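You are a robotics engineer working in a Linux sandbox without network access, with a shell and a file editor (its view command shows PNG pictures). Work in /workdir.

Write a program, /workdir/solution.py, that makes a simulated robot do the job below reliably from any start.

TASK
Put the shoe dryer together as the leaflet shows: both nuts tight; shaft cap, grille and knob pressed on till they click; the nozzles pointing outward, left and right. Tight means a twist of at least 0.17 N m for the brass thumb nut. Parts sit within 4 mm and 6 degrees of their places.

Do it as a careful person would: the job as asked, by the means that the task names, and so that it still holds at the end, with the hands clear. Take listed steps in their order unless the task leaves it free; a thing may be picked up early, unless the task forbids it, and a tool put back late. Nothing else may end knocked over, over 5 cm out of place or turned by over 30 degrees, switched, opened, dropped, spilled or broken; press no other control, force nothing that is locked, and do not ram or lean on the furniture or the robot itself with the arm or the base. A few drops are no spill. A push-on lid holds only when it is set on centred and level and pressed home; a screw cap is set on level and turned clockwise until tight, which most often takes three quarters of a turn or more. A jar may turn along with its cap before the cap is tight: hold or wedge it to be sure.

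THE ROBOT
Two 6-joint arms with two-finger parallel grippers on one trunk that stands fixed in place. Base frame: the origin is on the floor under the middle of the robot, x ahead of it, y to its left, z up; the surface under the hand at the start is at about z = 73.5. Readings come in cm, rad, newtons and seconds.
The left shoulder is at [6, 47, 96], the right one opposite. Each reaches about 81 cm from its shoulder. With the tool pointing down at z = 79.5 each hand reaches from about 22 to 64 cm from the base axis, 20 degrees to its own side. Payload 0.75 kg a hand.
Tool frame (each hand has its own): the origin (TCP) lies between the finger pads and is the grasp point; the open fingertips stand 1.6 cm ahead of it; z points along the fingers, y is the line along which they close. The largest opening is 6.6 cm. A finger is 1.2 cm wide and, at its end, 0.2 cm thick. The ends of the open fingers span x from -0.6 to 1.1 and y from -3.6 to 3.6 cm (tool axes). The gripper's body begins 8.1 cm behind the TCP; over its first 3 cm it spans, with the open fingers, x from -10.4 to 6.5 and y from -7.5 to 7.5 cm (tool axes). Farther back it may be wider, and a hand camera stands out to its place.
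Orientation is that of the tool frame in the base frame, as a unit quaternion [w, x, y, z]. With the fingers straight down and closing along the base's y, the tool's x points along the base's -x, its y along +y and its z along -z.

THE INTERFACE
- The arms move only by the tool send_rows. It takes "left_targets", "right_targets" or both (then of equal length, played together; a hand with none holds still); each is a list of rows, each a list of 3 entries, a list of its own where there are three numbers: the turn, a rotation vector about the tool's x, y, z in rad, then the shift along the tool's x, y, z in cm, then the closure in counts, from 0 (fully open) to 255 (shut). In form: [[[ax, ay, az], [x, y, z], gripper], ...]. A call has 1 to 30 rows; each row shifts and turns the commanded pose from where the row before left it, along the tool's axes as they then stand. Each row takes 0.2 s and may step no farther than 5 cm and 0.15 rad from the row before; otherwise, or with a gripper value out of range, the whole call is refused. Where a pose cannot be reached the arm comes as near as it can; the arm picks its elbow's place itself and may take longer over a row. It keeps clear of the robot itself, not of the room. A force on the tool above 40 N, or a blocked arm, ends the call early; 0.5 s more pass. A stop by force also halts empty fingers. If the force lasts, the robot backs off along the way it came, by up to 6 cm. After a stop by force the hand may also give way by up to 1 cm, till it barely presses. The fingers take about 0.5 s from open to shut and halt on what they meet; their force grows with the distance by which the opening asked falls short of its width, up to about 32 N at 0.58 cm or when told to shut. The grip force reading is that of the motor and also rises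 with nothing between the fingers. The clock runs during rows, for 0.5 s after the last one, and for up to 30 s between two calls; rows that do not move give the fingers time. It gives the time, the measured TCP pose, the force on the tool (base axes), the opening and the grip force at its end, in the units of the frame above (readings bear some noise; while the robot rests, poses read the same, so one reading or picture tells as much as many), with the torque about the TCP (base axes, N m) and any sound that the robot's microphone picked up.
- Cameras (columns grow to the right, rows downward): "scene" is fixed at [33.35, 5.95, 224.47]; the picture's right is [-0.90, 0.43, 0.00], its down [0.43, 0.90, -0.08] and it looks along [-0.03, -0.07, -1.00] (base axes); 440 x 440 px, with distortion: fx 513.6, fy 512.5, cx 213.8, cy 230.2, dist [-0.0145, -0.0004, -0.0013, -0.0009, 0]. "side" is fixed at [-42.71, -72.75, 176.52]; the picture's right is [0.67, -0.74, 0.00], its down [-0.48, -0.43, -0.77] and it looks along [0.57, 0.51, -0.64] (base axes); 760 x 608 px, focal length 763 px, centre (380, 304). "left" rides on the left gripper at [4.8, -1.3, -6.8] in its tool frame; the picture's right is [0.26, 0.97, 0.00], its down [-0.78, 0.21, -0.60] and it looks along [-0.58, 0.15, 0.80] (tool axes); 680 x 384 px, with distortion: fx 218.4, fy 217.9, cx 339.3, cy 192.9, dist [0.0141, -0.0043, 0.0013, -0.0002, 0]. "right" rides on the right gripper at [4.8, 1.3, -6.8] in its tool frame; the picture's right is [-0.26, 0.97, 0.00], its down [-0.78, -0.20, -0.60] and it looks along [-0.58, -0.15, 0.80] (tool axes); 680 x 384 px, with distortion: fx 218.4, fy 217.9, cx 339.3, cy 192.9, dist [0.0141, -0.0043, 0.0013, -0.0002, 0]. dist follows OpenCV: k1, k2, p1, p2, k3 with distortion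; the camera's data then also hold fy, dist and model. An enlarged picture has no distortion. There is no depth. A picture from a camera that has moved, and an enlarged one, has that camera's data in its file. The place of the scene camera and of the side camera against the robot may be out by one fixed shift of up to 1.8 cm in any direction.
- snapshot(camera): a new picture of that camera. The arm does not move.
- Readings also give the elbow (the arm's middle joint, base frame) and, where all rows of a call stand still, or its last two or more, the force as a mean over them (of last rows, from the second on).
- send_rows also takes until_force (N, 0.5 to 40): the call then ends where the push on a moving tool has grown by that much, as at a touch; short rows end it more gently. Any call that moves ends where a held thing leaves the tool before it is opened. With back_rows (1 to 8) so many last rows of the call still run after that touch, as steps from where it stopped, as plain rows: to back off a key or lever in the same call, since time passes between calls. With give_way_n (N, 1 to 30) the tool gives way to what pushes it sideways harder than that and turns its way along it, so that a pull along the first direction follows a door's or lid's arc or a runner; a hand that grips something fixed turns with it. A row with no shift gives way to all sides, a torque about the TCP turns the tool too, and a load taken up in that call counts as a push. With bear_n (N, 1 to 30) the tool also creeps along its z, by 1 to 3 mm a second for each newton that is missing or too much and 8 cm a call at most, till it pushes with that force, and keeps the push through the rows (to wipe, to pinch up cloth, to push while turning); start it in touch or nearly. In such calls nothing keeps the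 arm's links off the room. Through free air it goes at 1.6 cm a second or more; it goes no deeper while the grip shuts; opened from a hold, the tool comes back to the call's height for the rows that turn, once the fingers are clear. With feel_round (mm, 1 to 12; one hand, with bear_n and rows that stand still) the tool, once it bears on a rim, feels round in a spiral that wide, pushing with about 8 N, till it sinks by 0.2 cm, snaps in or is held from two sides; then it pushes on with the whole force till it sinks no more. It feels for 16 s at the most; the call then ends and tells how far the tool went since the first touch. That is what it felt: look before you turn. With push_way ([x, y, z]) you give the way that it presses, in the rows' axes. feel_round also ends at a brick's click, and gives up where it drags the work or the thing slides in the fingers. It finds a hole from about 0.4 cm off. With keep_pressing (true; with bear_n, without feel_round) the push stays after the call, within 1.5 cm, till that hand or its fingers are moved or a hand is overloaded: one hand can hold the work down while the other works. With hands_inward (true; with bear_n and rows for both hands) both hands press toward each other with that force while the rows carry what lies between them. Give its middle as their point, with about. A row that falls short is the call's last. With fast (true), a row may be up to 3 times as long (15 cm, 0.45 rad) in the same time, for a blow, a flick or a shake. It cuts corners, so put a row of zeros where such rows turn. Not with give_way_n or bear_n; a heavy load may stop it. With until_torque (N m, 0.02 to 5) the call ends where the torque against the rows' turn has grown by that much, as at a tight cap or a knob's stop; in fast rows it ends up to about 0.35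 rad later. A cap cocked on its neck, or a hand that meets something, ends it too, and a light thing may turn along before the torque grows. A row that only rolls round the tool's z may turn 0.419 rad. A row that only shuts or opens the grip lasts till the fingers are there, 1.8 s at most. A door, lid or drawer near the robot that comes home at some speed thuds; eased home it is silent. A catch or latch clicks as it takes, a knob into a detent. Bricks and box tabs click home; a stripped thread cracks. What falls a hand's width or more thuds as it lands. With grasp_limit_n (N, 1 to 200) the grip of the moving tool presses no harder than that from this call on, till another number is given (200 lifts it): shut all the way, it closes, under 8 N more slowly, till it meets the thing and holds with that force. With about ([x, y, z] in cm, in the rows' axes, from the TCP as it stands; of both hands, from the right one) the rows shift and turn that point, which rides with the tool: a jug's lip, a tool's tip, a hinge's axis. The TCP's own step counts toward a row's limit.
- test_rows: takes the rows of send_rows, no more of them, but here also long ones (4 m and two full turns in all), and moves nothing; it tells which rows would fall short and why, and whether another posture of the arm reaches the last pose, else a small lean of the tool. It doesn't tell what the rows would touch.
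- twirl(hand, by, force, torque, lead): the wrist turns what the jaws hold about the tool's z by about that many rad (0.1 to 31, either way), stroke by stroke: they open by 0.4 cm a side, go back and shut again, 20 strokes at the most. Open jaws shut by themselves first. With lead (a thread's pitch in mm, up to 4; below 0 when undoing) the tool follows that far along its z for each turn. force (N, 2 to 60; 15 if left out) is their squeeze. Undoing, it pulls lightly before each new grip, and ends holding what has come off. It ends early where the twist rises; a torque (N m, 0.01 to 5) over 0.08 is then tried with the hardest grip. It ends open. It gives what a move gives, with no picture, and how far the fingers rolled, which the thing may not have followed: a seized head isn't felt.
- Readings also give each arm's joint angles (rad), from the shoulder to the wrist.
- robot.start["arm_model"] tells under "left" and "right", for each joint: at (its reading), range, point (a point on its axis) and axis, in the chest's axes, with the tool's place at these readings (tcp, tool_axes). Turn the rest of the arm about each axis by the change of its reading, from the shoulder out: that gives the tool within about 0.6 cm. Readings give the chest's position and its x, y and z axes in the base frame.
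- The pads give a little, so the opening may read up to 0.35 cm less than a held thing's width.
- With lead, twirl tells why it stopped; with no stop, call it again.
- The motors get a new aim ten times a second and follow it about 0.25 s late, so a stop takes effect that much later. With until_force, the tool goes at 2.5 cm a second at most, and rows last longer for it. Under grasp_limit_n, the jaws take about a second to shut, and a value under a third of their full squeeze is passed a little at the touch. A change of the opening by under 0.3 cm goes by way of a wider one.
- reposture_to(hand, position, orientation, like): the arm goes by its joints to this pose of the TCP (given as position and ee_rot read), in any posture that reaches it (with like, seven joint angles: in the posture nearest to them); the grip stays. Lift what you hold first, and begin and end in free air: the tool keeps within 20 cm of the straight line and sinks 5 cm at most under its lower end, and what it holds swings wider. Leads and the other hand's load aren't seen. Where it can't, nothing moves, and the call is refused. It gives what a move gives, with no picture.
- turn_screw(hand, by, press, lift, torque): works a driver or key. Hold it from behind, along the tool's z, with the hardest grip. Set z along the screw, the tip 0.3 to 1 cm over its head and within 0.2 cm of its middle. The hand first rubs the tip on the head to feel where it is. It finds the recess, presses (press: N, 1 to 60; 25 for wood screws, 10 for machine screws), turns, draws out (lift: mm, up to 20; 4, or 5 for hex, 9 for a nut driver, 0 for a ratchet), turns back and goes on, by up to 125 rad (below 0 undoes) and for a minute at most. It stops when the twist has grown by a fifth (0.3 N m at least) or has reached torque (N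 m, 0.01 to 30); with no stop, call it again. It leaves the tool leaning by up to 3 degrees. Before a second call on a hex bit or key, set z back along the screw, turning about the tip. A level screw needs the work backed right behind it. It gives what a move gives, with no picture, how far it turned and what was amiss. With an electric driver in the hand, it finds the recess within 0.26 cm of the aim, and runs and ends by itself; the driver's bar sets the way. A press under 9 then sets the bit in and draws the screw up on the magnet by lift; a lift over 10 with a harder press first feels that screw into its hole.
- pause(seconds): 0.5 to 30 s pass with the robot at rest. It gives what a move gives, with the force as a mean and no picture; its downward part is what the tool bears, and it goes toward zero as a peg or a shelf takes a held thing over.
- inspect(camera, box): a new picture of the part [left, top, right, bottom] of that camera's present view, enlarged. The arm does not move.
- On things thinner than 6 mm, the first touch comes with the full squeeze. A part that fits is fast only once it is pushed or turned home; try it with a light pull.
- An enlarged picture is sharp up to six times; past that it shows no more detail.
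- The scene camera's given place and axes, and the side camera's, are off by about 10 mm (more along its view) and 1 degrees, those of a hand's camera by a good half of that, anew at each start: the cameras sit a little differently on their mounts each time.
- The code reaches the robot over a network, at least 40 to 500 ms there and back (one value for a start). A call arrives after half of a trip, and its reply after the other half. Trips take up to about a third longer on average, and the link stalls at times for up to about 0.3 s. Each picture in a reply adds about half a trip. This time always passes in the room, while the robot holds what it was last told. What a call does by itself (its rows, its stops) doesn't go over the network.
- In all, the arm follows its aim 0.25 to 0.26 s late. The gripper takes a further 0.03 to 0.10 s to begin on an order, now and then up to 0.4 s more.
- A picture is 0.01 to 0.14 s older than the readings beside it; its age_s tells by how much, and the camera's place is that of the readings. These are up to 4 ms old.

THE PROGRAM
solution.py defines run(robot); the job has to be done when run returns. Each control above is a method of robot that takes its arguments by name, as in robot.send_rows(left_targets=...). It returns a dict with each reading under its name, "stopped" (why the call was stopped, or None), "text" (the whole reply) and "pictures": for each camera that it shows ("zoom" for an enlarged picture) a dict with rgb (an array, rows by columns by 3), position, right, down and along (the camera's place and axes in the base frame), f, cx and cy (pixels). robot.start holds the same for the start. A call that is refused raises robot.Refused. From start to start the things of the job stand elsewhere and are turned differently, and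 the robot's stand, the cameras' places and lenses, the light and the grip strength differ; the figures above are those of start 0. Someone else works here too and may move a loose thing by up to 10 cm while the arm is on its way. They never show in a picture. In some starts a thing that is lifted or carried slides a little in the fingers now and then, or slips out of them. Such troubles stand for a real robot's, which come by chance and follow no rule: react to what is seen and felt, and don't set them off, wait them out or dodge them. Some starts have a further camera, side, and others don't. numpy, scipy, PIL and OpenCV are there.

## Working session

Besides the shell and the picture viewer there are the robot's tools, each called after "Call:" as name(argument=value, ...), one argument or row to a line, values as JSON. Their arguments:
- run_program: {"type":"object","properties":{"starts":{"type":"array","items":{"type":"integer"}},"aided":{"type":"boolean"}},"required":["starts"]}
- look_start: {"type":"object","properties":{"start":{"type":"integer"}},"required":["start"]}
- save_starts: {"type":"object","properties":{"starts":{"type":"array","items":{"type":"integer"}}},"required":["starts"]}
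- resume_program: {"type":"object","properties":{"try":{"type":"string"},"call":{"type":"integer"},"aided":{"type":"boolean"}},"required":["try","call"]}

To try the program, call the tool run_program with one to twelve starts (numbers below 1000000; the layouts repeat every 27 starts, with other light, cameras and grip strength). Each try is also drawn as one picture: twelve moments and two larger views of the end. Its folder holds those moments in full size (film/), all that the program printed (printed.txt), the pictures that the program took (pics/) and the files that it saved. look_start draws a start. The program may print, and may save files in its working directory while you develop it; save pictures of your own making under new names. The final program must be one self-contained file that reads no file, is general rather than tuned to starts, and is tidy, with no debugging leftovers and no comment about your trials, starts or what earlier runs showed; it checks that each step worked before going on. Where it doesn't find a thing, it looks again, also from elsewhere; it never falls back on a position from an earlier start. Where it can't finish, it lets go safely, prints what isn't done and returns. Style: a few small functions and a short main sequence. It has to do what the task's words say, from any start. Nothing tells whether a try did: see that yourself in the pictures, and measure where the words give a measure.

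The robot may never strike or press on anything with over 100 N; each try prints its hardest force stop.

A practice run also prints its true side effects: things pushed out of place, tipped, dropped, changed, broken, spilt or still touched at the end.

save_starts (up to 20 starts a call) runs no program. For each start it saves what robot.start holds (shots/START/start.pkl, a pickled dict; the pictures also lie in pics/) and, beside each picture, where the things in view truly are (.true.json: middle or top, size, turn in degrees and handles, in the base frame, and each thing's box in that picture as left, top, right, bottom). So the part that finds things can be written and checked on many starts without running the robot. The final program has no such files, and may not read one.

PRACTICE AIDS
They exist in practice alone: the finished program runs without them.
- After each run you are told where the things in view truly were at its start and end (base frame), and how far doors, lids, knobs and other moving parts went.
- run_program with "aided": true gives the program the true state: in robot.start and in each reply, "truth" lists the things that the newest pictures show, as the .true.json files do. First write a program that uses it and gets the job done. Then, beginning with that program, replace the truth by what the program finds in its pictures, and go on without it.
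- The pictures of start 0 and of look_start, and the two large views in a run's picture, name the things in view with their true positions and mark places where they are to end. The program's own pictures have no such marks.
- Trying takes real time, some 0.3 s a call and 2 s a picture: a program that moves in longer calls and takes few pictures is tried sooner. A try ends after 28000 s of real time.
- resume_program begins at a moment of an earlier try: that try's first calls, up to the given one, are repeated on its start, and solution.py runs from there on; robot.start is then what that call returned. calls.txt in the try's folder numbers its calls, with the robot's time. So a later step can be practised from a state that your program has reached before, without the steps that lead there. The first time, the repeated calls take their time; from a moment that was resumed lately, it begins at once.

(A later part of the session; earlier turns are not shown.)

```bash
cd /workdir && cat exp/common.py exp/on.py exp/full.py; cat build.py; cat src/k_job.py
```

```text
import pickle,sys,os
np.set_printoptions(precision=2,suppress=True,linewidth=200)
SHOWN=[0]; CALLS=[0]; TRUTH={}; AUDITS=[0]
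NAMES={'dryer housing':'housing','dryer lid':'lid','yellow fan wheel':'fan','red shaft cap':'cap','blue filter':'filter','green charcoal pot':'pot','long air tube':'long tube','short air tube':'short tube','orange nozzle':'nozzle'}
def audit(cell,view):
    n=cell.robot.n; tr={(t['name'],)+tuple(np.round(t['centre'])):t for k in range(n-9,n+1) for t in TRUTH.get(k,[])}
    for t in tr.values():
        k=NAMES.get(t['name']); c=np.array(t['centre'])
        if k:
            d=min([norm((x.middle()-c)[:2]) for x in cell.bench.all(k)],default=99)
            if d>(1.2 if k!='nozzle' else 1.8 if t.get('tilt',0)<5 else 3.5): print('  AUDIT',k,c,t.get('tilt',0),round(d,1))
    if AUDITS[0]<3: pickle.dump(dict(pic=view.dump,camera=view.camera,truth=list(tr.values()),start={k:v for k,v in cell.robot.start.items() if k!='pictures'}),open('over%d.pkl'%AUDITS[0],'wb'))
    AUDITS[0]+=1; show(view,*[(t.shape,t.T) for t in cell.bench.things])
def show(view,*fits):
    im=(255*(view.rgb[:,:,::-1]/255.)**0.7).astype('u1').copy()
    for shape,T in fits:
        rows=view.visible(shape,T,3000)
        if len(rows):
            _,at,n=view.project(rows,T); d,s=view.nearest_edges(at,n,rows[:,6],3)
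            for a,dd,ss in zip(at,d,s): cv2.circle(im,tuple(np.round(a*4).astype(int)),3,(0,255,0) if abs(dd)<1.5 and ss>.25 else (0,0,255),-1,cv2.LINE_AA,2)
    os.makedirs('o',exist_ok=True); cv2.imwrite('o/%03d.jpg'%SHOWN[0],im); print('     [o%03d] c%d'%(SHOWN[0],CALLS[0])); SHOWN[0]+=1
class Counted:
    def __init__(s,robot,n=0): s.r,s.n,s.start,s.Refused=robot,n,robot.start,robot.Refused
    def __getattr__(s,k):
        f=getattr(s.r,k)
        def g(**kw):
            s.n+=1; CALLS[0]=s.n; r=f(**kw); s.last=r
            for t in r.get('truth',[]): TRUTH.setdefault(s.n,[]).append(t)
            for l in r['text'].splitlines():
                if any(w in l.lower() for w in('sound','click','heard','thud','short','crack')): print('    TEXT',s.n,l[:300])
            return r
        return g
def save(cell,tag):
    b=cell.bench; slots=[s for v in SLOTS.values() for s in v]
    st=dict(n=cell.robot.n,start=cell.robot.start,cal=(cell.calibration.state,cell.calibration.cover),busy=cell.busy,ground=b.ground,table=b.table,
      things=[(t.kind,t.T,[i for i,s in enumerate(slots) if s is t.slot]) for t in b.things],
      stiction={s:a.stiction for s,a in cell.arms.items()},arms={s:(a.lag,a.closure,b.things.index(a.load) if a.load else None,a.held,a.reply) for s,a in cell.arms.items()})
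    import gzip; pickle.dump(st,gzip.open(f'st_{tag}.pkl','wb',1)); print('== saved',tag,'call',cell.robot.n,flush=True)
def restore(robot,f):
    import gzip; st=pickle.load(gzip.open(f)); robot=Counted(robot,st['n']); robot.start=st['start']; cell=Cell(robot); b=cell.bench; slots=[s for v in SLOTS.values() for s in v]
    cell.calibration.state,cell.calibration.cover=st['cal']; cell.busy,b.ground,b.table=st['busy'],st['ground'],st['table']
    for k,T,i in st['things']: b.things.append(Thing(k,T)); b.things[-1].slot=slots[i[0]] if i else None
    for s,(lag,cl,ld,held,reply) in st['arms'].items():
        a=cell.arms[s]; a.lag,a.closure,a.load,a.held=lag,cl,None if ld is None else b.things[ld],held; a.note(reply)
        if 'stiction' in st: a.stiction=st['stiction'][s]
    return cell
def logged(f):
    def run(robot):
        sys.stdout=open('log.txt','w',buffering=1)
        try: f(robot)
        except Exception:
            import traceback; traceback.print_exc(file=sys.stdout)
        finally: sys.stdout.close(); sys.stdout=sys.__stdout__
    return run
def brief(r): return ' | '.join(l for l in r['text'].splitlines() if not any(l.startswith(w) for w in('left_pos','right_pos','left_ee','right_ee','chest','left_joint','right_joint','left_elbow','right_elbow','left_mean','right_mean','left_grasp','right_grasp')))
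START=int(os.getcwd().split('start')[-1]) if 'start' in os.getcwd() else -1
_fill=fill
def fill(cell,slot):
    try: _fill(cell,slot)
    except Exception:
        import traceback; traceback.print_exc(file=sys.stdout); print('Trouble: GAVE UP',slot.kind)
        if slot.kind=='lid': raise
        try: free_hands(cell); cell.take_stock()
        except Exception: traceback.print_exc(file=sys.stdout); raise
import time
T0=time.time(); _run=run
@logged
def run(robot): _run(Counted(robot))
"""build.py [--final] [--upto LETTER] [extra files]: concatenate src/*.py (+extras) into solution.py"""
import sys,glob,re
a=sys.argv[1:]; final='--final' in a; a=[x for x in a if x!='--final']; upto='z'
if '--upto' in a: i=a.index('--upto'); upto=a[i+1]; del a[i:i+2]
t=''.join(open(f).read() for f in [f for f in sorted(glob.glob('/workdir/src/*.py')) if f.split('/')[-1][0]<=upto]+a)
if final: t=''.join(l for l in t.splitlines(True) if not l.rstrip().endswith('#dbg')); t=re.sub(r'\n{4,}','\n\n\n',t).rstrip()+'\n'
compile(t,'solution.py','exec'); open('/workdir/solution.py','w').write(t); print(len(t.splitlines()),'lines')


# ---------------------------------------------------------------- the job

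def carry_out(cell, move):
    if move.cost == np.inf:
        raise Trouble("there is no way to get at the part")
    print("MOVE", move.thing.kind, move.side, bool(move.slot), round(move.cost, 1), move.pick[:3, 3], move.pick[:3, 2], move.goal[:3, 3])  #dbg
    if move.slot and move.slot.kind == "lid":
        arm = cell.use(move.side)
        cell.travel(arm, raised(move.goal @ inv(move.thing.T) @ move.pick, 5))
        cell.keep_sight(arm)
    arm = pick(cell, move)
    if move.slot:
        mount(cell, arm, move.slot)
    else:
        put_down(cell, arm, move.goal)


def free_hands(cell):
    """Set down whatever is held."""
    for arm in cell.arms.values():
        if arm.load:
            put_down(cell, arm, cell.bench.parking(arm.load, arm.chain, arm.held))
        elif arm.width < 1.5:
            arm.grip(1.8)


def look_for_lost(cell, thing, slot):
    """Look from close by for a thing that was lost over the housing: in its slot, then beside it."""
    bench, place = cell.bench, thing.middle()
    level = FEET + (DECK if bench.fitted(SLOTS["lid"][0]) else RIM if thing.kind == "lid" else 0.55)
    thing.slot = None
    if slot and slot.kind == thing.kind:
        thing.T = goal_for(cell, slot, thing.T)
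        arm = cell.peer(thing.middle(), np.array([6, 9, 13]) + thing.shape.radius)
        if confirm(cell, arm, thing, slot):
            return bench.things.append(thing)
    place[2] = TABLE + level
    cell.scan(cell.peer(place, (14, 18, 24)), thing.kind, (bench.housing.middle(), 15), level)


def recover(cell, lost, slot):
    """After trouble: empty the hands, and find out where everything is."""
    free_hands(cell)
    while lost:
        thing = lost.pop()
        if thing in cell.bench.things:
            cell.bench.things.remove(thing)
        if box_gaps(cell.bench.housing.T, thing.middle()[None, :2])[0] < 2 and thing.T[2, 3] > TABLE + 0.3:
            look_for_lost(cell, thing, slot)
    cell.take_stock()


def persist(cell, step, done, slot=None):
    """Repeat a step till it is done."""
    troubles, lost, shaken = 0, [], False
    for _ in range(20):
        try:
            if shaken:
                recover(cell, lost, slot)
            if done():
                return
            shaken = False
            step()
        except Trouble as trouble:
            print("Trouble:", trouble)
            troubles, shaken = troubles + 1, True
            lost += [trouble.lost] if trouble.lost else []
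            cell.bench.failed += [cell.arms[cell.busy].tool()] if cell.busy else []
            if troubles > 6:
                raise
    raise Trouble("the parts keep being in each other's way")


def bring_in_reach(cell):
    """Clear a way and slide the housing to where the arms can do every step."""
    bench = cell.bench
    for kind in GRIPS:
        for _ in range(bench.missing(kind)):
            cell.search(kind)
    site = bench.best_site()
    bench.reserved = bench.swept(site)
    print("SITE", bench.housing.T[:3, 3], site[:3, 3])  #dbg

    def step():
        way = [thing for thing in bench.loose() if bench.in_path(site, carry(thing.T, thing.shape.corners))]
        carry_out(cell, cheapest(bench.aside(thing, []) for thing in way)) if way else tug(cell, site)

    persist(cell, step, lambda: norm((bench.housing.T - site)[:2, 3]) < 1.5)
    bench.reserved = []


def is_done(bench, slot):
    thing = bench.fitted(slot)
    return thing is not None and (thing.fast or slot.kind not in SNAPPING + ("nut",))


def fill(cell, slot):
    def step():
        if cell.bench.fitted(slot):
            return (tighten if slot.kind == "nut" else push_home)(cell, cell.bench.fitted(slot))
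        if not cell.bench.loose(slot.kind):
            cell.take_stock()
        if not cell.bench.loose(slot.kind):
            cell.search(slot.kind)
        move = cell.bench.next_move(slot)
        carry_out(cell, move)
        if move.slot is not slot:
            move.thing.slot = None

    persist(cell, step, lambda: is_done(cell.bench, slot), slot)
    print("== done", slot.kind, "call", cell.robot.n, "cpu", round(time.process_time()), "wall", round(time.time() - T0))  #dbg


def review(cell):
    """See from above that no nozzle has been brushed since it was put on; look closer at any that seems so."""
    bench, view = cell.bench, cell.overview()
    housing = cell.fit_housing(view, 0, ON_TABLE).T
    for slot in SLOTS["nozzle"]:
        nozzle, T = bench.fitted(slot), housing @ slot.place
        view.blockers = [hull for thing in bench.things if thing is not nozzle for hull in thing.hulls()]
        fit = locate(nozzle.shape, [view], T, doubt((1, 1, 0.1), (1, 1, 15)), 1.0)
        print("  REVIEW", round(fit.score, 2), offset(fit.T, T) * np.r_[1, 1, 1, [1 / DEG] * 3])  #dbg
        if fit.score < 0.25 or abs(offset(fit.T, T)[5]) > 4 * DEG:
            bench.things.remove(nozzle)
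            look_for_lost(cell, nozzle, slot)
            fill(cell, slot)


def stand_down(cell):
    """Leave the hands empty and clear, as far as that can be done."""
    for step in (free_hands, free_hands, lambda cell: cell.use(None)):
        try:
            step(cell)
        except (Trouble, ValueError, cell.robot.Refused) as trouble:
            print("Trouble:", trouble)


def run(robot):
    cell = Cell(robot)
    try:
        cell.start()
        save(cell, "survey")  #dbg
        bring_in_reach(cell)
        for slots in SLOTS.values():
            for slot in cell.bench.in_order(slots):
                fill(cell, slot)
        review(cell)
    except (Trouble, ValueError, robot.Refused) as trouble:
        import traceback; traceback.print_exc(file=sys.stdout)  #dbg
        print("Stopped:", trouble)
    stand_down(cell)
    undone = [slot.kind for slot in ALL_SLOTS if not is_done(cell.bench, slot)]
    print("Not done: " + ", ".join(undone) if undone else "The shoe dryer is put together.")
```

Call:
run_program(
  starts=[29,34,40,41,49,43,52,38,55,36],
  aided=true,
)

```text
start 29: the program ran to its end; ended at 2754 s after 1594 calls; force stops 0; side effects: none; picture: runs/030_start29/film.png
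truly, at the start (base frame, cm): dryer housing middle [44.0, 6.5, 77.5], turned -90.0 degrees; yellow fan wheel middle [58.0, 1.8, 74.6], turned -73.0 degrees; blue filter middle [34.5, 37.1, 76.5], turned -31.0 degrees; green charcoal pot middle [29.4, -0.1, 75.6], turned -158.0 degrees; blue filter middle [32.2, 33.3, 76.5], turned -31.0 degrees; green charcoal pot middle [23.1, 18.3, 75.6], turned 163.0 degrees; dryer lid middle [55.6, 38.6, 74.8], turned -89.0 degrees; long air tube middle [30.3, -24.8, 80.6], turned 1.0 degrees; orange nozzle middle [46.5, -11.9, 77.9], turned -145.0 degrees; long air tube middle [66.8, -11.3, 80.6], turned 71.0 degrees; orange nozzle middle [53.2, -16.5, 77.1], turned -80.0 degrees; short air tube middle [60.6, -19.4, 77.6], turned -15.0 degrees; orange nozzle middle [53.5, -25.6, 77.1], turned -64.0 degrees; short air tube middle [35.9, -16.1, 77.6], turned 123.0 degrees; orange nozzle middle [50.0, -42.2, 77.1], turned -108.0 degrees; red shaft cap middle [32.9, 24.0, 74.2], turned -63.0 degrees
truly, at the end (base frame, cm): dryer housing middle [38.2, 7.0, 77.5], turned -86.0 degrees; yellow fan wheel middle [38.2, 7.0, 76.6], turned 170.0 degrees; blue filter middle [38.5, 2.8, 76.7], turned -176.0 degrees; green charcoal pot middle [38.9, -2.1, 76.4], turned -9.0 degrees; blue filter middle [38.0, 11.2, 76.7], turned 4.0 degrees; green charcoal pot middle [37.6, 16.1, 76.4], turned 78.0 degrees; dryer lid middle [38.3, 7.0, 81.0], turned -87.0 degrees; long air tube middle [41.6, 17.4, 87.2], turned 121.0 degrees; orange nozzle middle [33.8, 18.4, 89.7], turned 88.0 degrees; long air tube middle [42.8, -2.9, 87.2], turned 15.0 degrees; orange nozzle middle [23.1, -3.4, 75.8], turned -175.0 degrees; short air tube middle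 [41.7, 12.4, 84.2], turned -126.0 degrees; orange nozzle middle [36.3, -3.2, 83.7], turned 6.0 degrees; short air tube middle [33.7, 17.0, 84.2], turned -160.0 degrees; orange nozzle middle [41.5, 18.9, 95.7], turned 93.0 degrees; red shaft cap middle [38.2, 7.0, 78.5], turned -123.0 degrees

start 34: the program ran to its end; ended at 2807 s after 1731 calls; force stops 0; side effects: none; picture: runs/030_start34/film.png
truly, at the start (base frame, cm): dryer housing middle [42.5, 1.0, 77.5], turned -79.0 degrees; yellow fan wheel middle [35.4, 23.2, 74.6], turned 174.0 degrees; blue filter middle [33.7, 43.5, 76.5], turned 11.0 degrees; green charcoal pot middle [34.0, 31.6, 75.6], turned -108.0 degrees; blue filter middle [34.6, 39.2, 76.5], turned 11.0 degrees; green charcoal pot middle [27.4, 26.6, 75.6], turned -81.0 degrees; dryer lid middle [49.8, 36.3, 74.8], turned 93.0 degrees; long air tube middle [36.4, -23.9, 80.6], turned -15.0 degrees; orange nozzle middle [59.2, -16.3, 77.1], turned 59.0 degrees; long air tube middle [27.4, -26.9, 80.6], turned -169.0 degrees; orange nozzle middle [69.9, -16.5, 77.1], turned 154.0 degrees; short air tube middle [68.6, -24.7, 77.6], turned -23.0 degrees; orange nozzle middle [44.5, -35.1, 77.9], turned -13.0 degrees; short air tube middle [58.5, 0.4, 77.6], turned 128.0 degrees; orange nozzle middle [63.6, -37.2, 77.1], turned 146.0 degrees; red shaft cap middle [49.0, -21.2, 74.2], turned 5.0 degrees
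truly, at the end (base frame, cm): dryer housing middle [31.8, 0.7, 77.5], turned -68.0 degrees; yellow fan wheel middle [31.8, 0.7, 76.6], turned -93.0 degrees; blue filter middle [30.2, 4.5, 76.7], turned 21.0 degrees; green charcoal pot middle [28.5, 9.2, 76.4], turned 98.0 degrees; blue filter middle [33.4, -3.2, 76.7], turned -159.0 degrees; green charcoal pot middle [35.1, -7.9, 76.4], turned 20.0 degrees; dryer lid middle [31.9, 0.6, 81.0], turned -68.0 degrees; long air tube middle [31.8, 11.6, 87.2], turned -23.0 degrees; orange nozzle middle [24.0, 10.0, 89.7], turned 110.0 degrees; long air tube middle [32.1, 5.4, 81.8], turned 107.0 degrees; orange nozzle middle [69.9, -16.5, 77.1], turned 154.0 degrees; short air tube middle [24.4, 8.6, 84.2], turned -43.0 degrees; orange nozzle middle [31.3, 12.9, 95.7], turned 111.0 degrees; short air tube middle [31.9, -10.3, 84.2], turned 60.0 degrees; orange nozzle middle [32.4, -11.6, 89.7], turned -69.0 degrees; red shaft cap middle [31.8, 0.7, 78.5], turned -160.0 degrees

start 40: the program ran to its end; ended at 3081 s after 1756 calls; force stops 1, the hardest at 42 N; side effects: sd tube0 is still touched; picture: runs/030_start40/film.png
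truly, at the start (base frame, cm): dryer housing middle [44.0, 6.5, 77.5], turned -90.0 degrees; yellow fan wheel middle [30.0, 15.7, 74.6], turned 117.0 degrees; blue filter middle [31.7, 45.5, 76.5], turned 1.0 degrees; green charcoal pot middle [26.6, 28.8, 75.6], turned 112.0 degrees; blue filter middle [31.8, 41.1, 76.5], turned 1.0 degrees; green charcoal pot middle [25.2, 55.3, 75.6], turned -169.0 degrees; dryer lid middle [47.1, 39.7, 74.8], turned -99.0 degrees; long air tube middle [49.5, -38.2, 80.6], turned -166.0 degrees; orange nozzle middle [57.4, -16.0, 75.0], turned 49.0 degrees; long air tube middle [52.1, -43.6, 80.6], turned 2.0 degrees; orange nozzle middle [29.6, -13.4, 77.1], turned -18.0 degrees; short air tube middle [54.6, 2.1, 77.6], turned 174.0 degrees; orange nozzle middle [31.4, -33.7, 77.1], turned 123.0 degrees; short air tube middle [24.8, -31.8, 77.6], turned 52.0 degrees; orange nozzle middle [35.5, -35.3, 75.8], turned -79.0 degrees; red shaft cap middle [54.5, -10.5, 74.2], turned 80.0 degrees
truly, at the end (base frame, cm): dryer housing middle [38.1, 8.0, 77.5], turned -92.0 degrees; yellow fan wheel middle [62.4, -24.9, 75.4], turned -145.0 degrees; blue filter middle [37.9, 3.8, 76.7], turned 178.0 degrees; green charcoal pot middle [37.8, -1.3, 76.4], turned -171.0 degrees; blue filter middle [38.2, 12.2, 76.7], turned 178.0 degrees; green charcoal pot middle [38.5, 17.1, 76.4], turned 105.0 degrees; dryer lid middle [38.0, 8.0, 81.0], turned -92.0 degrees; long air tube middle [27.2, -66.9, 103.7], turned -124.0 degrees; orange nozzle middle [57.4, -16.0, 75.0], turned 49.0 degrees; long air tube middle [57.7, -48.6, 75.2], turned 47.0 degrees; orange nozzle middle [29.6, -13.4, 77.1], turned -18.0 degrees; short air tube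 middle [54.6, 2.1, 77.6], turned 174.0 degrees; orange nozzle middle [31.4, -33.7, 77.1], turned 123.0 degrees; short air tube middle [24.8, -31.8, 77.6], turned 52.0 degrees; orange nozzle middle [35.5, -35.3, 75.8], turned -79.0 degrees; red shaft cap middle [60.8, -23.9, 76.4], turned 40.0 degrees

start 41: the program ran to its end; ended at 2068 s after 1292 calls; force stops 0; side effects: none; picture: runs/030_start41/film.png
truly, at the start (base frame, cm): dryer housing middle [48.0, -9.9, 77.5], turned -89.0 degrees; yellow fan wheel middle [32.7, -5.5, 74.6], turned 93.0 degrees; blue filter middle [41.9, 26.4, 76.5], turned -18.0 degrees; green charcoal pot middle [31.9, 8.3, 75.6], turned 66.0 degrees; blue filter middle [40.5, 22.2, 76.5], turned -18.0 degrees; green charcoal pot middle [60.9, -10.0, 75.6], turned -149.0 degrees; dryer lid middle [54.7, 20.1, 74.8], turned -89.0 degrees; long air tube middle [72.8, -44.1, 80.6], turned 14.0 degrees; orange nozzle middle [40.6, -33.8, 77.1], turned 5.0 degrees; long air tube middle [66.2, -26.5, 80.6], turned 54.0 degrees; orange nozzle middle [65.5, -39.6, 75.4], turned -22.0 degrees; short air tube middle [58.8, -31.3, 77.6], turned 178.0 degrees; orange nozzle middle [42.8, -45.3, 77.1], turned -154.0 degrees; short air tube middle [29.2, -33.7, 77.6], turned -13.0 degrees; orange nozzle middle [33.6, -41.4, 77.1], turned 108.0 degrees; red shaft cap middle [32.4, 24.3, 74.2], turned -130.0 degrees
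truly, at the end (base frame, cm): dryer housing middle [37.4, -10.9, 77.5], turned -89.0 degrees; yellow fan wheel middle [37.4, -11.0, 76.6], turned 104.0 degrees; blue filter middle [37.5, -6.8, 76.7], turned 1.0 degrees; green charcoal pot middle [37.3, -1.7, 76.4], turned 78.0 degrees; blue filter middle [37.5, -15.1, 76.7], turned 0.0 degrees; green charcoal pot middle [37.5, -20.2, 76.4], turned 97.0 degrees; dryer lid middle [37.4, -11.0, 81.0], turned -89.0 degrees; long air tube middle [41.6, -21.1, 87.2], turned -75.0 degrees; orange nozzle middle [41.5, -22.5, 95.7], turned -90.0 degrees; long air tube middle [41.3, -0.7, 87.2], turned 24.0 degrees; orange nozzle middle [33.5, -22.6, 89.7], turned -90.0 degrees; short air tube middle [33.5, -21.2, 84.2], turned 91.0 degrees; orange nozzle middle [41.3, 0.8, 95.7], turned 90.0 degrees; short air tube middle [33.3, -0.8, 84.2], turned -103.0 degrees; orange nozzle middle [33.3, 0.6, 89.7], turned 89.0 degrees; red shaft cap middle [37.4, -10.9, 78.5], turned 127.0 degrees

start 49: the program ran to its end; ended at 1949 s after 1182 calls; force stops 0; side effects: none; picture: runs/030_start49/film.png
truly, at the start (base frame, cm): dryer housing middle [46.2, -8.3, 77.5], turned 179.0 degrees; yellow fan wheel middle [26.4, -0.1, 74.6], turned -58.0 degrees; blue filter middle [34.1, 29.5, 76.5], turned 0.0 degrees; green charcoal pot middle [31.5, 15.0, 75.6], turned 148.0 degrees; blue filter middle [34.0, 25.1, 76.5], turned 0.0 degrees; green charcoal pot middle [35.5, 7.3, 75.6], turned -153.0 degrees; dryer lid middle [50.8, 18.3, 74.8], turned -89.0 degrees; long air tube middle [52.2, -62.0, 80.6], turned 128.0 degrees; orange nozzle middle [36.8, -30.4, 77.1], turned 37.0 degrees; long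 air tube middle [54.5, -28.3, 80.6], turned 66.0 degrees; orange nozzle middle [50.5, -37.4, 77.1], turned 12.0 degrees; short air tube middle [53.2, -44.3, 77.6], turned -106.0 degrees; orange nozzle middle [33.1, -45.8, 77.1], turned -171.0 degrees; short air tube middle [33.9, -23.2, 77.6], turned -11.0 degrees; orange nozzle middle [31.8, -54.8, 77.1], turned -40.0 degrees; red shaft cap middle [25.3, 8.4, 74.2], turned 59.0 degrees
truly, at the end (base frame, cm): dryer housing middle [37.5, -5.0, 77.5], turned 179.0 degrees; yellow fan wheel middle [37.4, -5.0, 76.6], turned -97.0 degrees; blue filter middle [41.7, -5.2, 76.7], turned -92.0 degrees; green charcoal pot middle [28.3, -4.8, 76.4], turned 165.0 degrees; blue filter middle [33.2, -4.8, 76.7], turned -91.0 degrees; green charcoal pot middle [46.6, -5.1, 76.4], turned 127.0 degrees; dryer lid middle [37.5, -4.9, 81.0], turned 179.0 degrees; long air tube middle [47.7, -9.0, 87.2], turned 8.0 degrees; orange nozzle middle [26.0, -0.7, 89.7], turned 178.0 degrees; long air tube middle [27.2, -8.7, 87.2], turned -116.0 degrees; orange nozzle middle [49.0, -9.1, 95.7], turned -2.0 degrees; short air tube middle [27.4, -0.7, 84.2], turned 93.0 degrees; orange nozzle middle [49.2, -1.1, 89.7], turned -2.0 degrees; short air tube middle [47.8, -1.0, 84.2], turned -143.0 degrees; orange nozzle middle [25.9, -8.7, 95.7], turned 179.0 degrees; red shaft cap middle [37.5, -5.0, 78.5], turned 124.0 degrees

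start 43: the program ran to its end; ended at 2553 s after 1648 calls; force stops 0; side effects: none; picture: runs/030_start43/film.png
truly, at the start (base frame, cm): dryer housing middle [54.9, 12.3, 77.5], turned -84.0 degrees; yellow fan wheel middle [40.3, 12.8, 74.6], turned 70.0 degrees; blue filter middle [38.4, 47.5, 76.5], turned 16.0 degrees; green charcoal pot middle [42.3, 58.0, 75.6], turned -175.0 degrees; blue filter middle [39.6, 43.2, 76.5], turned 16.0 degrees; green charcoal pot middle [35.8, -2.4, 75.6], turned -20.0 degrees; dryer lid middle [55.0, 45.6, 74.8], turned 84.0 degrees; long air tube middle [72.3, -7.6, 80.6], turned -132.0 degrees; orange nozzle middle [38.7, -13.4, 77.1], turned -1.0 degrees; long air tube middle [49.6, -34.8, 80.6], turned -151.0 degrees; orange nozzle middle [64.6, -23.4, 75.0], turned -64.0 degrees; short air tube middle [42.4, 0.3, 77.6], turned 11.0 degrees; orange nozzle middle [40.3, -22.5, 77.1], turned -124.0 degrees; short air tube middle [62.2, -12.4, 77.6], turned 16.0 degrees; orange nozzle middle [33.2, -25.0, 77.1], turned -89.0 degrees; red shaft cap middle [43.4, 25.2, 74.2], turned 22.0 degrees
truly, at the end (base frame, cm): dryer housing middle [37.3, 9.6, 77.5], turned -84.0 degrees; yellow fan wheel middle [37.2, 9.5, 76.6], turned 50.0 degrees; blue filter middle [36.7, 13.7, 76.7], turned 5.0 degrees; green charcoal pot middle [38.2, 0.4, 76.4], turned -143.0 degrees; blue filter middle [37.6, 5.3, 76.7], turned 6.0 degrees; green charcoal pot middle [36.3, 18.7, 76.4], turned -131.0 degrees; dryer lid middle [37.2, 9.5, 81.0], turned -84.0 degrees; long air tube middle [42.3, -0.3, 87.2], turned 155.0 degrees; orange nozzle middle [40.0, 21.4, 95.7], turned 97.0 degrees; long air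 tube middle [40.1, 20.0, 87.2], turned -164.0 degrees; orange nozzle middle [34.5, -2.4, 89.7], turned -84.0 degrees; short air tube middle [32.2, 19.1, 84.2], turned 77.0 degrees; orange nozzle middle [42.4, -1.7, 95.7], turned -85.0 degrees; short air tube middle [34.3, -1.0, 84.2], turned -58.0 degrees; orange nozzle middle [32.0, 20.5, 89.7], turned 97.0 degrees; red shaft cap middle [37.3, 9.6, 78.5], turned -20.0 degrees

start 52: the program ran to its end; ended at 1929 s after 1322 calls; force stops 0; side effects: none; picture: runs/030_start52/film.png
truly, at the start (base frame, cm): dryer housing middle [58.9, -9.1, 77.5], turned -87.0 degrees; yellow fan wheel middle [36.9, 6.5, 74.6], turned -141.0 degrees; blue filter middle [47.0, 33.1, 76.5], turned -13.0 degrees; green charcoal pot middle [46.3, 16.4, 75.6], turned 156.0 degrees; blue filter middle [46.0, 28.8, 76.5], turned -13.0 degrees; green charcoal pot middle [38.2, -20.7, 75.6], turned 34.0 degrees; dryer lid middle [60.3, 25.9, 74.8], turned -91.0 degrees; long air tube middle [68.8, -56.6, 80.6], turned -113.0 degrees; orange nozzle middle [40.5, -30.3, 77.1], turned 6.0 degrees; long air tube middle [73.1, -48.2, 80.6], turned -136.0 degrees; orange nozzle middle [68.3, -38.1, 75.0], turned 24.0 degrees; short air tube middle [71.9, -24.4, 77.6], turned 160.0 degrees; orange nozzle middle [44.7, -37.3, 77.1], turned 69.0 degrees; short air tube middle [65.1, -43.9, 77.6], turned 82.0 degrees; orange nozzle middle [41.6, -56.5, 77.1], turned 97.0 degrees; red shaft cap middle [39.9, -6.1, 74.2], turned -147.0 degrees
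truly, at the end (base frame, cm): dryer housing middle [41.1, -8.7, 77.5], turned -82.0 degrees; yellow fan wheel middle [41.1, -8.7, 76.6], turned 66.0 degrees; blue filter middle [40.6, -4.5, 76.7], turned 8.0 degrees; green charcoal pot middle [39.9, 0.4, 76.4], turned 14.0 degrees; blue filter middle [41.7, -12.8, 76.7], turned -172.0 degrees; green charcoal pot middle [42.4, -17.8, 76.4], turned -49.0 degrees; dryer lid middle [41.1, -8.7, 81.0], turned -82.0 degrees; long air tube middle [43.7, 2.0, 87.2], turned -76.0 degrees; orange nozzle middle [46.6, -19.7, 95.7], turned -84.0 degrees; long air tube middle [46.4, -18.2, 87.2], turned 159.0 degrees; orange nozzle middle [38.6, -20.6, 89.7], turned -83.0 degrees; short air tube middle [38.5, -19.3, 84.2], turned -141.0 degrees; orange nozzle middle [43.6, 3.4, 95.7], turned 97.0 degrees; short air tube middle [35.8, 0.8, 84.2], turned 84.0 degrees; orange nozzle middle [35.6, 2.2, 89.7], turned 98.0 degrees; red shaft cap middle [41.2, -8.7, 78.4], turned -165.0 degrees

start 38: the program ran to its end; ended at 1882 s after 987 calls; force stops 0; side effects: none; picture: runs/030_start38/film.png
truly, at the start (base frame, cm): dryer housing middle [49.0, -8.5, 77.5], turned -90.0 degrees; yellow fan wheel middle [35.9, -8.3, 74.6], turned 171.0 degrees; blue filter middle [34.7, 35.6, 76.5], turned 14.0 degrees; green charcoal pot middle [33.0, 24.0, 75.6], turned 72.0 degrees; blue filter middle [35.7, 31.3, 76.5], turned 14.0 degrees; green charcoal pot middle [32.5, 13.9, 75.6], turned 16.0 degrees; dryer lid middle [50.6, 20.9, 74.8], turned -86.0 degrees; long air tube middle [35.0, -41.1, 80.6], turned 126.0 degrees; orange nozzle middle [43.1, -26.8, 77.1], turned 2.0 degrees; long air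 tube middle [47.4, -59.0, 80.6], turned 177.0 degrees; orange nozzle middle [40.7, -32.8, 77.1], turned -179.0 degrees; short air tube middle [65.4, -14.7, 77.6], turned 124.0 degrees; orange nozzle middle [45.0, -44.8, 77.1], turned -21.0 degrees; short air tube middle [58.7, -26.5, 77.6], turned -24.0 degrees; orange nozzle middle [31.5, -50.6, 77.1], turned 128.0 degrees; red shaft cap middle [63.2, -4.7, 74.2], turned -126.0 degrees
truly, at the end (base frame, cm): dryer housing middle [35.9, -9.3, 77.5], turned -92.0 degrees; yellow fan wheel middle [60.0, -61.1, 74.6], turned 12.0 degrees; blue filter middle [36.0, -5.1, 76.7], turned 178.0 degrees; green charcoal pot middle [36.2, -0.2, 76.4], turned -98.0 degrees; blue filter middle [35.9, -13.5, 76.7], turned 178.0 degrees; green charcoal pot middle [35.6, -18.5, 76.4], turned 114.0 degrees; dryer lid middle [52.4, -3.0, 74.8], turned -89.0 degrees; long air tube middle [35.0, -41.1, 80.6], turned 126.0 degrees; orange nozzle middle [43.1, -26.8, 77.1], turned 2.0 degrees; long air tube middle [47.4, -59.0, 80.6], turned 177.0 degrees; orange nozzle middle [40.7, -32.8, 77.1], turned -179.0 degrees; short air tube middle [65.4, -14.7, 77.6], turned 124.0 degrees; orange nozzle middle [44.9, -44.8, 77.1], turned -21.0 degrees; short air tube middle [58.7, -26.5, 77.6], turned -24.0 degrees; orange nozzle middle [31.5, -50.6, 77.1], turned 128.0 degrees; red shaft cap middle [41.0, -37.3, 74.2], turned 57.0 degrees

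start 55: the program ran to its end; ended at 2257 s after 1729 calls; force stops 0; side effects: none; picture: runs/030_start55/film.png
truly, at the start (base frame, cm): dryer housing middle [49.8, -9.2, 77.5], turned -94.0 degrees; yellow fan wheel middle [35.2, -9.5, 74.6], turned 17.0 degrees; blue filter middle [34.8, 35.3, 76.5], turned -16.0 degrees; green charcoal pot middle [34.4, 12.9, 75.6], turned 128.0 degrees; blue filter middle [33.6, 31.0, 76.5], turned -16.0 degrees; green charcoal pot middle [35.0, -0.6, 75.6], turned 81.0 degrees; dryer lid middle [51.2, 22.3, 74.8], turned -84.0 degrees; long air tube middle [70.7, -29.1, 80.6], turned -62.0 degrees; orange nozzle middle [29.8, -22.5, 77.1], turned -119.0 degrees; long air tube middle [63.6, -36.4, 80.6], turned -44.0 degrees; orange nozzle middle [39.8, -36.7, 77.1], turned 97.0 degrees; short air tube middle [73.1, -46.0, 77.6], turned 122.0 degrees; orange nozzle middle [48.3, -39.5, 77.9], turned -19.0 degrees; short air tube middle [64.2, -24.1, 77.6], turned 5.0 degrees; orange nozzle middle [46.9, -64.5, 75.0], turned -57.0 degrees; red shaft cap middle [29.1, -2.9, 74.2], turned 136.0 degrees
truly, at the end (base frame, cm): dryer housing middle [40.0, -8.5, 77.5], turned -83.0 degrees; yellow fan wheel middle [40.0, -8.5, 76.6], turned -35.0 degrees; blue filter middle [39.4, -4.4, 76.7], turned -173.0 degrees; green charcoal pot middle [38.7, 0.6, 76.4], turned 105.0 degrees; blue filter middle [40.5, -12.6, 76.7], turned -173.0 degrees; green charcoal pot middle [41.0, -17.6, 76.4], turned 94.0 degrees; dryer lid middle [39.9, -8.5, 81.0], turned -83.0 degrees; long air tube middle [45.1, -18.2, 87.2], turned -144.0 degrees; orange nozzle middle [45.3, -19.6, 95.7], turned -83.0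 degrees; long air tube middle [42.6, 2.1, 87.2], turned -60.0 degrees; orange nozzle middle [42.5, 3.5, 95.7], turned 96.0 degrees; short air tube middle [37.2, -19.1, 84.2], turned 87.0 degrees; orange nozzle middle [34.5, 2.5, 89.7], turned 97.0 degrees; short air tube middle [34.7, 1.1, 84.2], turned -5.0 degrees; orange nozzle middle [37.4, -20.4, 89.7], turned -81.0 degrees; red shaft cap middle [40.0, -8.5, 78.5], turned 58.0 degrees

start 36: the program ran to its end; ended at 2063 s after 1399 calls; force stops 0; side effects: none; picture: runs/030_start36/film.png
truly, at the start (base frame, cm): dryer housing middle [46.5, -4.7, 77.5], turned 92.0 degrees; yellow fan wheel middle [28.3, 0.7, 74.6], turned -73.0 degrees; blue filter middle [28.3, 37.9, 76.5], turned 11.0 degrees; green charcoal pot middle [24.1, -11.9, 75.6], turned 153.0 degrees; blue filter middle [29.1, 33.6, 76.5], turned 11.0 degrees; green charcoal pot middle [31.8, 25.7, 75.6], turned -125.0 degrees; dryer lid middle [44.8, 31.5, 74.8], turned -86.0 degrees; long air tube middle [57.4, -36.2, 80.6], turned -136.0 degrees; orange nozzle middle [37.6, -24.0, 77.1], turned -48.0 degrees; long air tube middle [50.7, -53.3, 80.6], turned 50.0 degrees; orange nozzle middle [33.8, -31.4, 77.1], turned -174.0 degrees; short air tube middle [50.2, -25.2, 77.6], turned 119.0 degrees; orange nozzle middle [43.5, -35.2, 77.9], turned -147.0 degrees; short air tube middle [27.8, -39.7, 77.6], turned -15.0 degrees; orange nozzle middle [58.1, -45.9, 75.0], turned -25.0 degrees; red shaft cap middle [26.4, 21.1, 74.2], turned -14.0 degrees
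truly, at the end (base frame, cm): dryer housing middle [35.1, -1.5, 77.5], turned 93.0 degrees; yellow fan wheel middle [35.1, -1.5, 76.6], turned 101.0 degrees; blue filter middle [34.8, 2.7, 76.7], turned -177.0 degrees; green charcoal pot middle [35.7, -10.7, 76.4], turned -115.0 degrees; blue filter middle [35.3, -5.6, 76.7], turned -177.0 degrees; green charcoal pot middle [34.5, 7.7, 76.4], turned 101.0 degrees; dryer lid middle [35.1, -1.5, 81.0], turned 94.0 degrees; long air tube middle [30.4, 8.4, 87.2], turned -179.0 degrees; orange nozzle middle [39.7, -12.8, 89.7], turned -86.0 degrees; long air tube middle [31.7, -11.9, 87.2], turned 145.0 degrees; orange nozzle middle [38.4, 10.3, 89.7], turned 92.0 degrees; short air tube middle [39.7, -11.4, 84.2], turned -148.0 degrees; orange nozzle middle [31.8, -13.3, 95.7], turned -87.0 degrees; short air tube middle [38.4, 8.9, 84.2], turned -95.0 degrees; orange nozzle middle [30.4, 9.7, 95.7], turned 93.0 degrees; red shaft cap middle [35.1, -1.5, 78.5], turned 98.0 degrees
```

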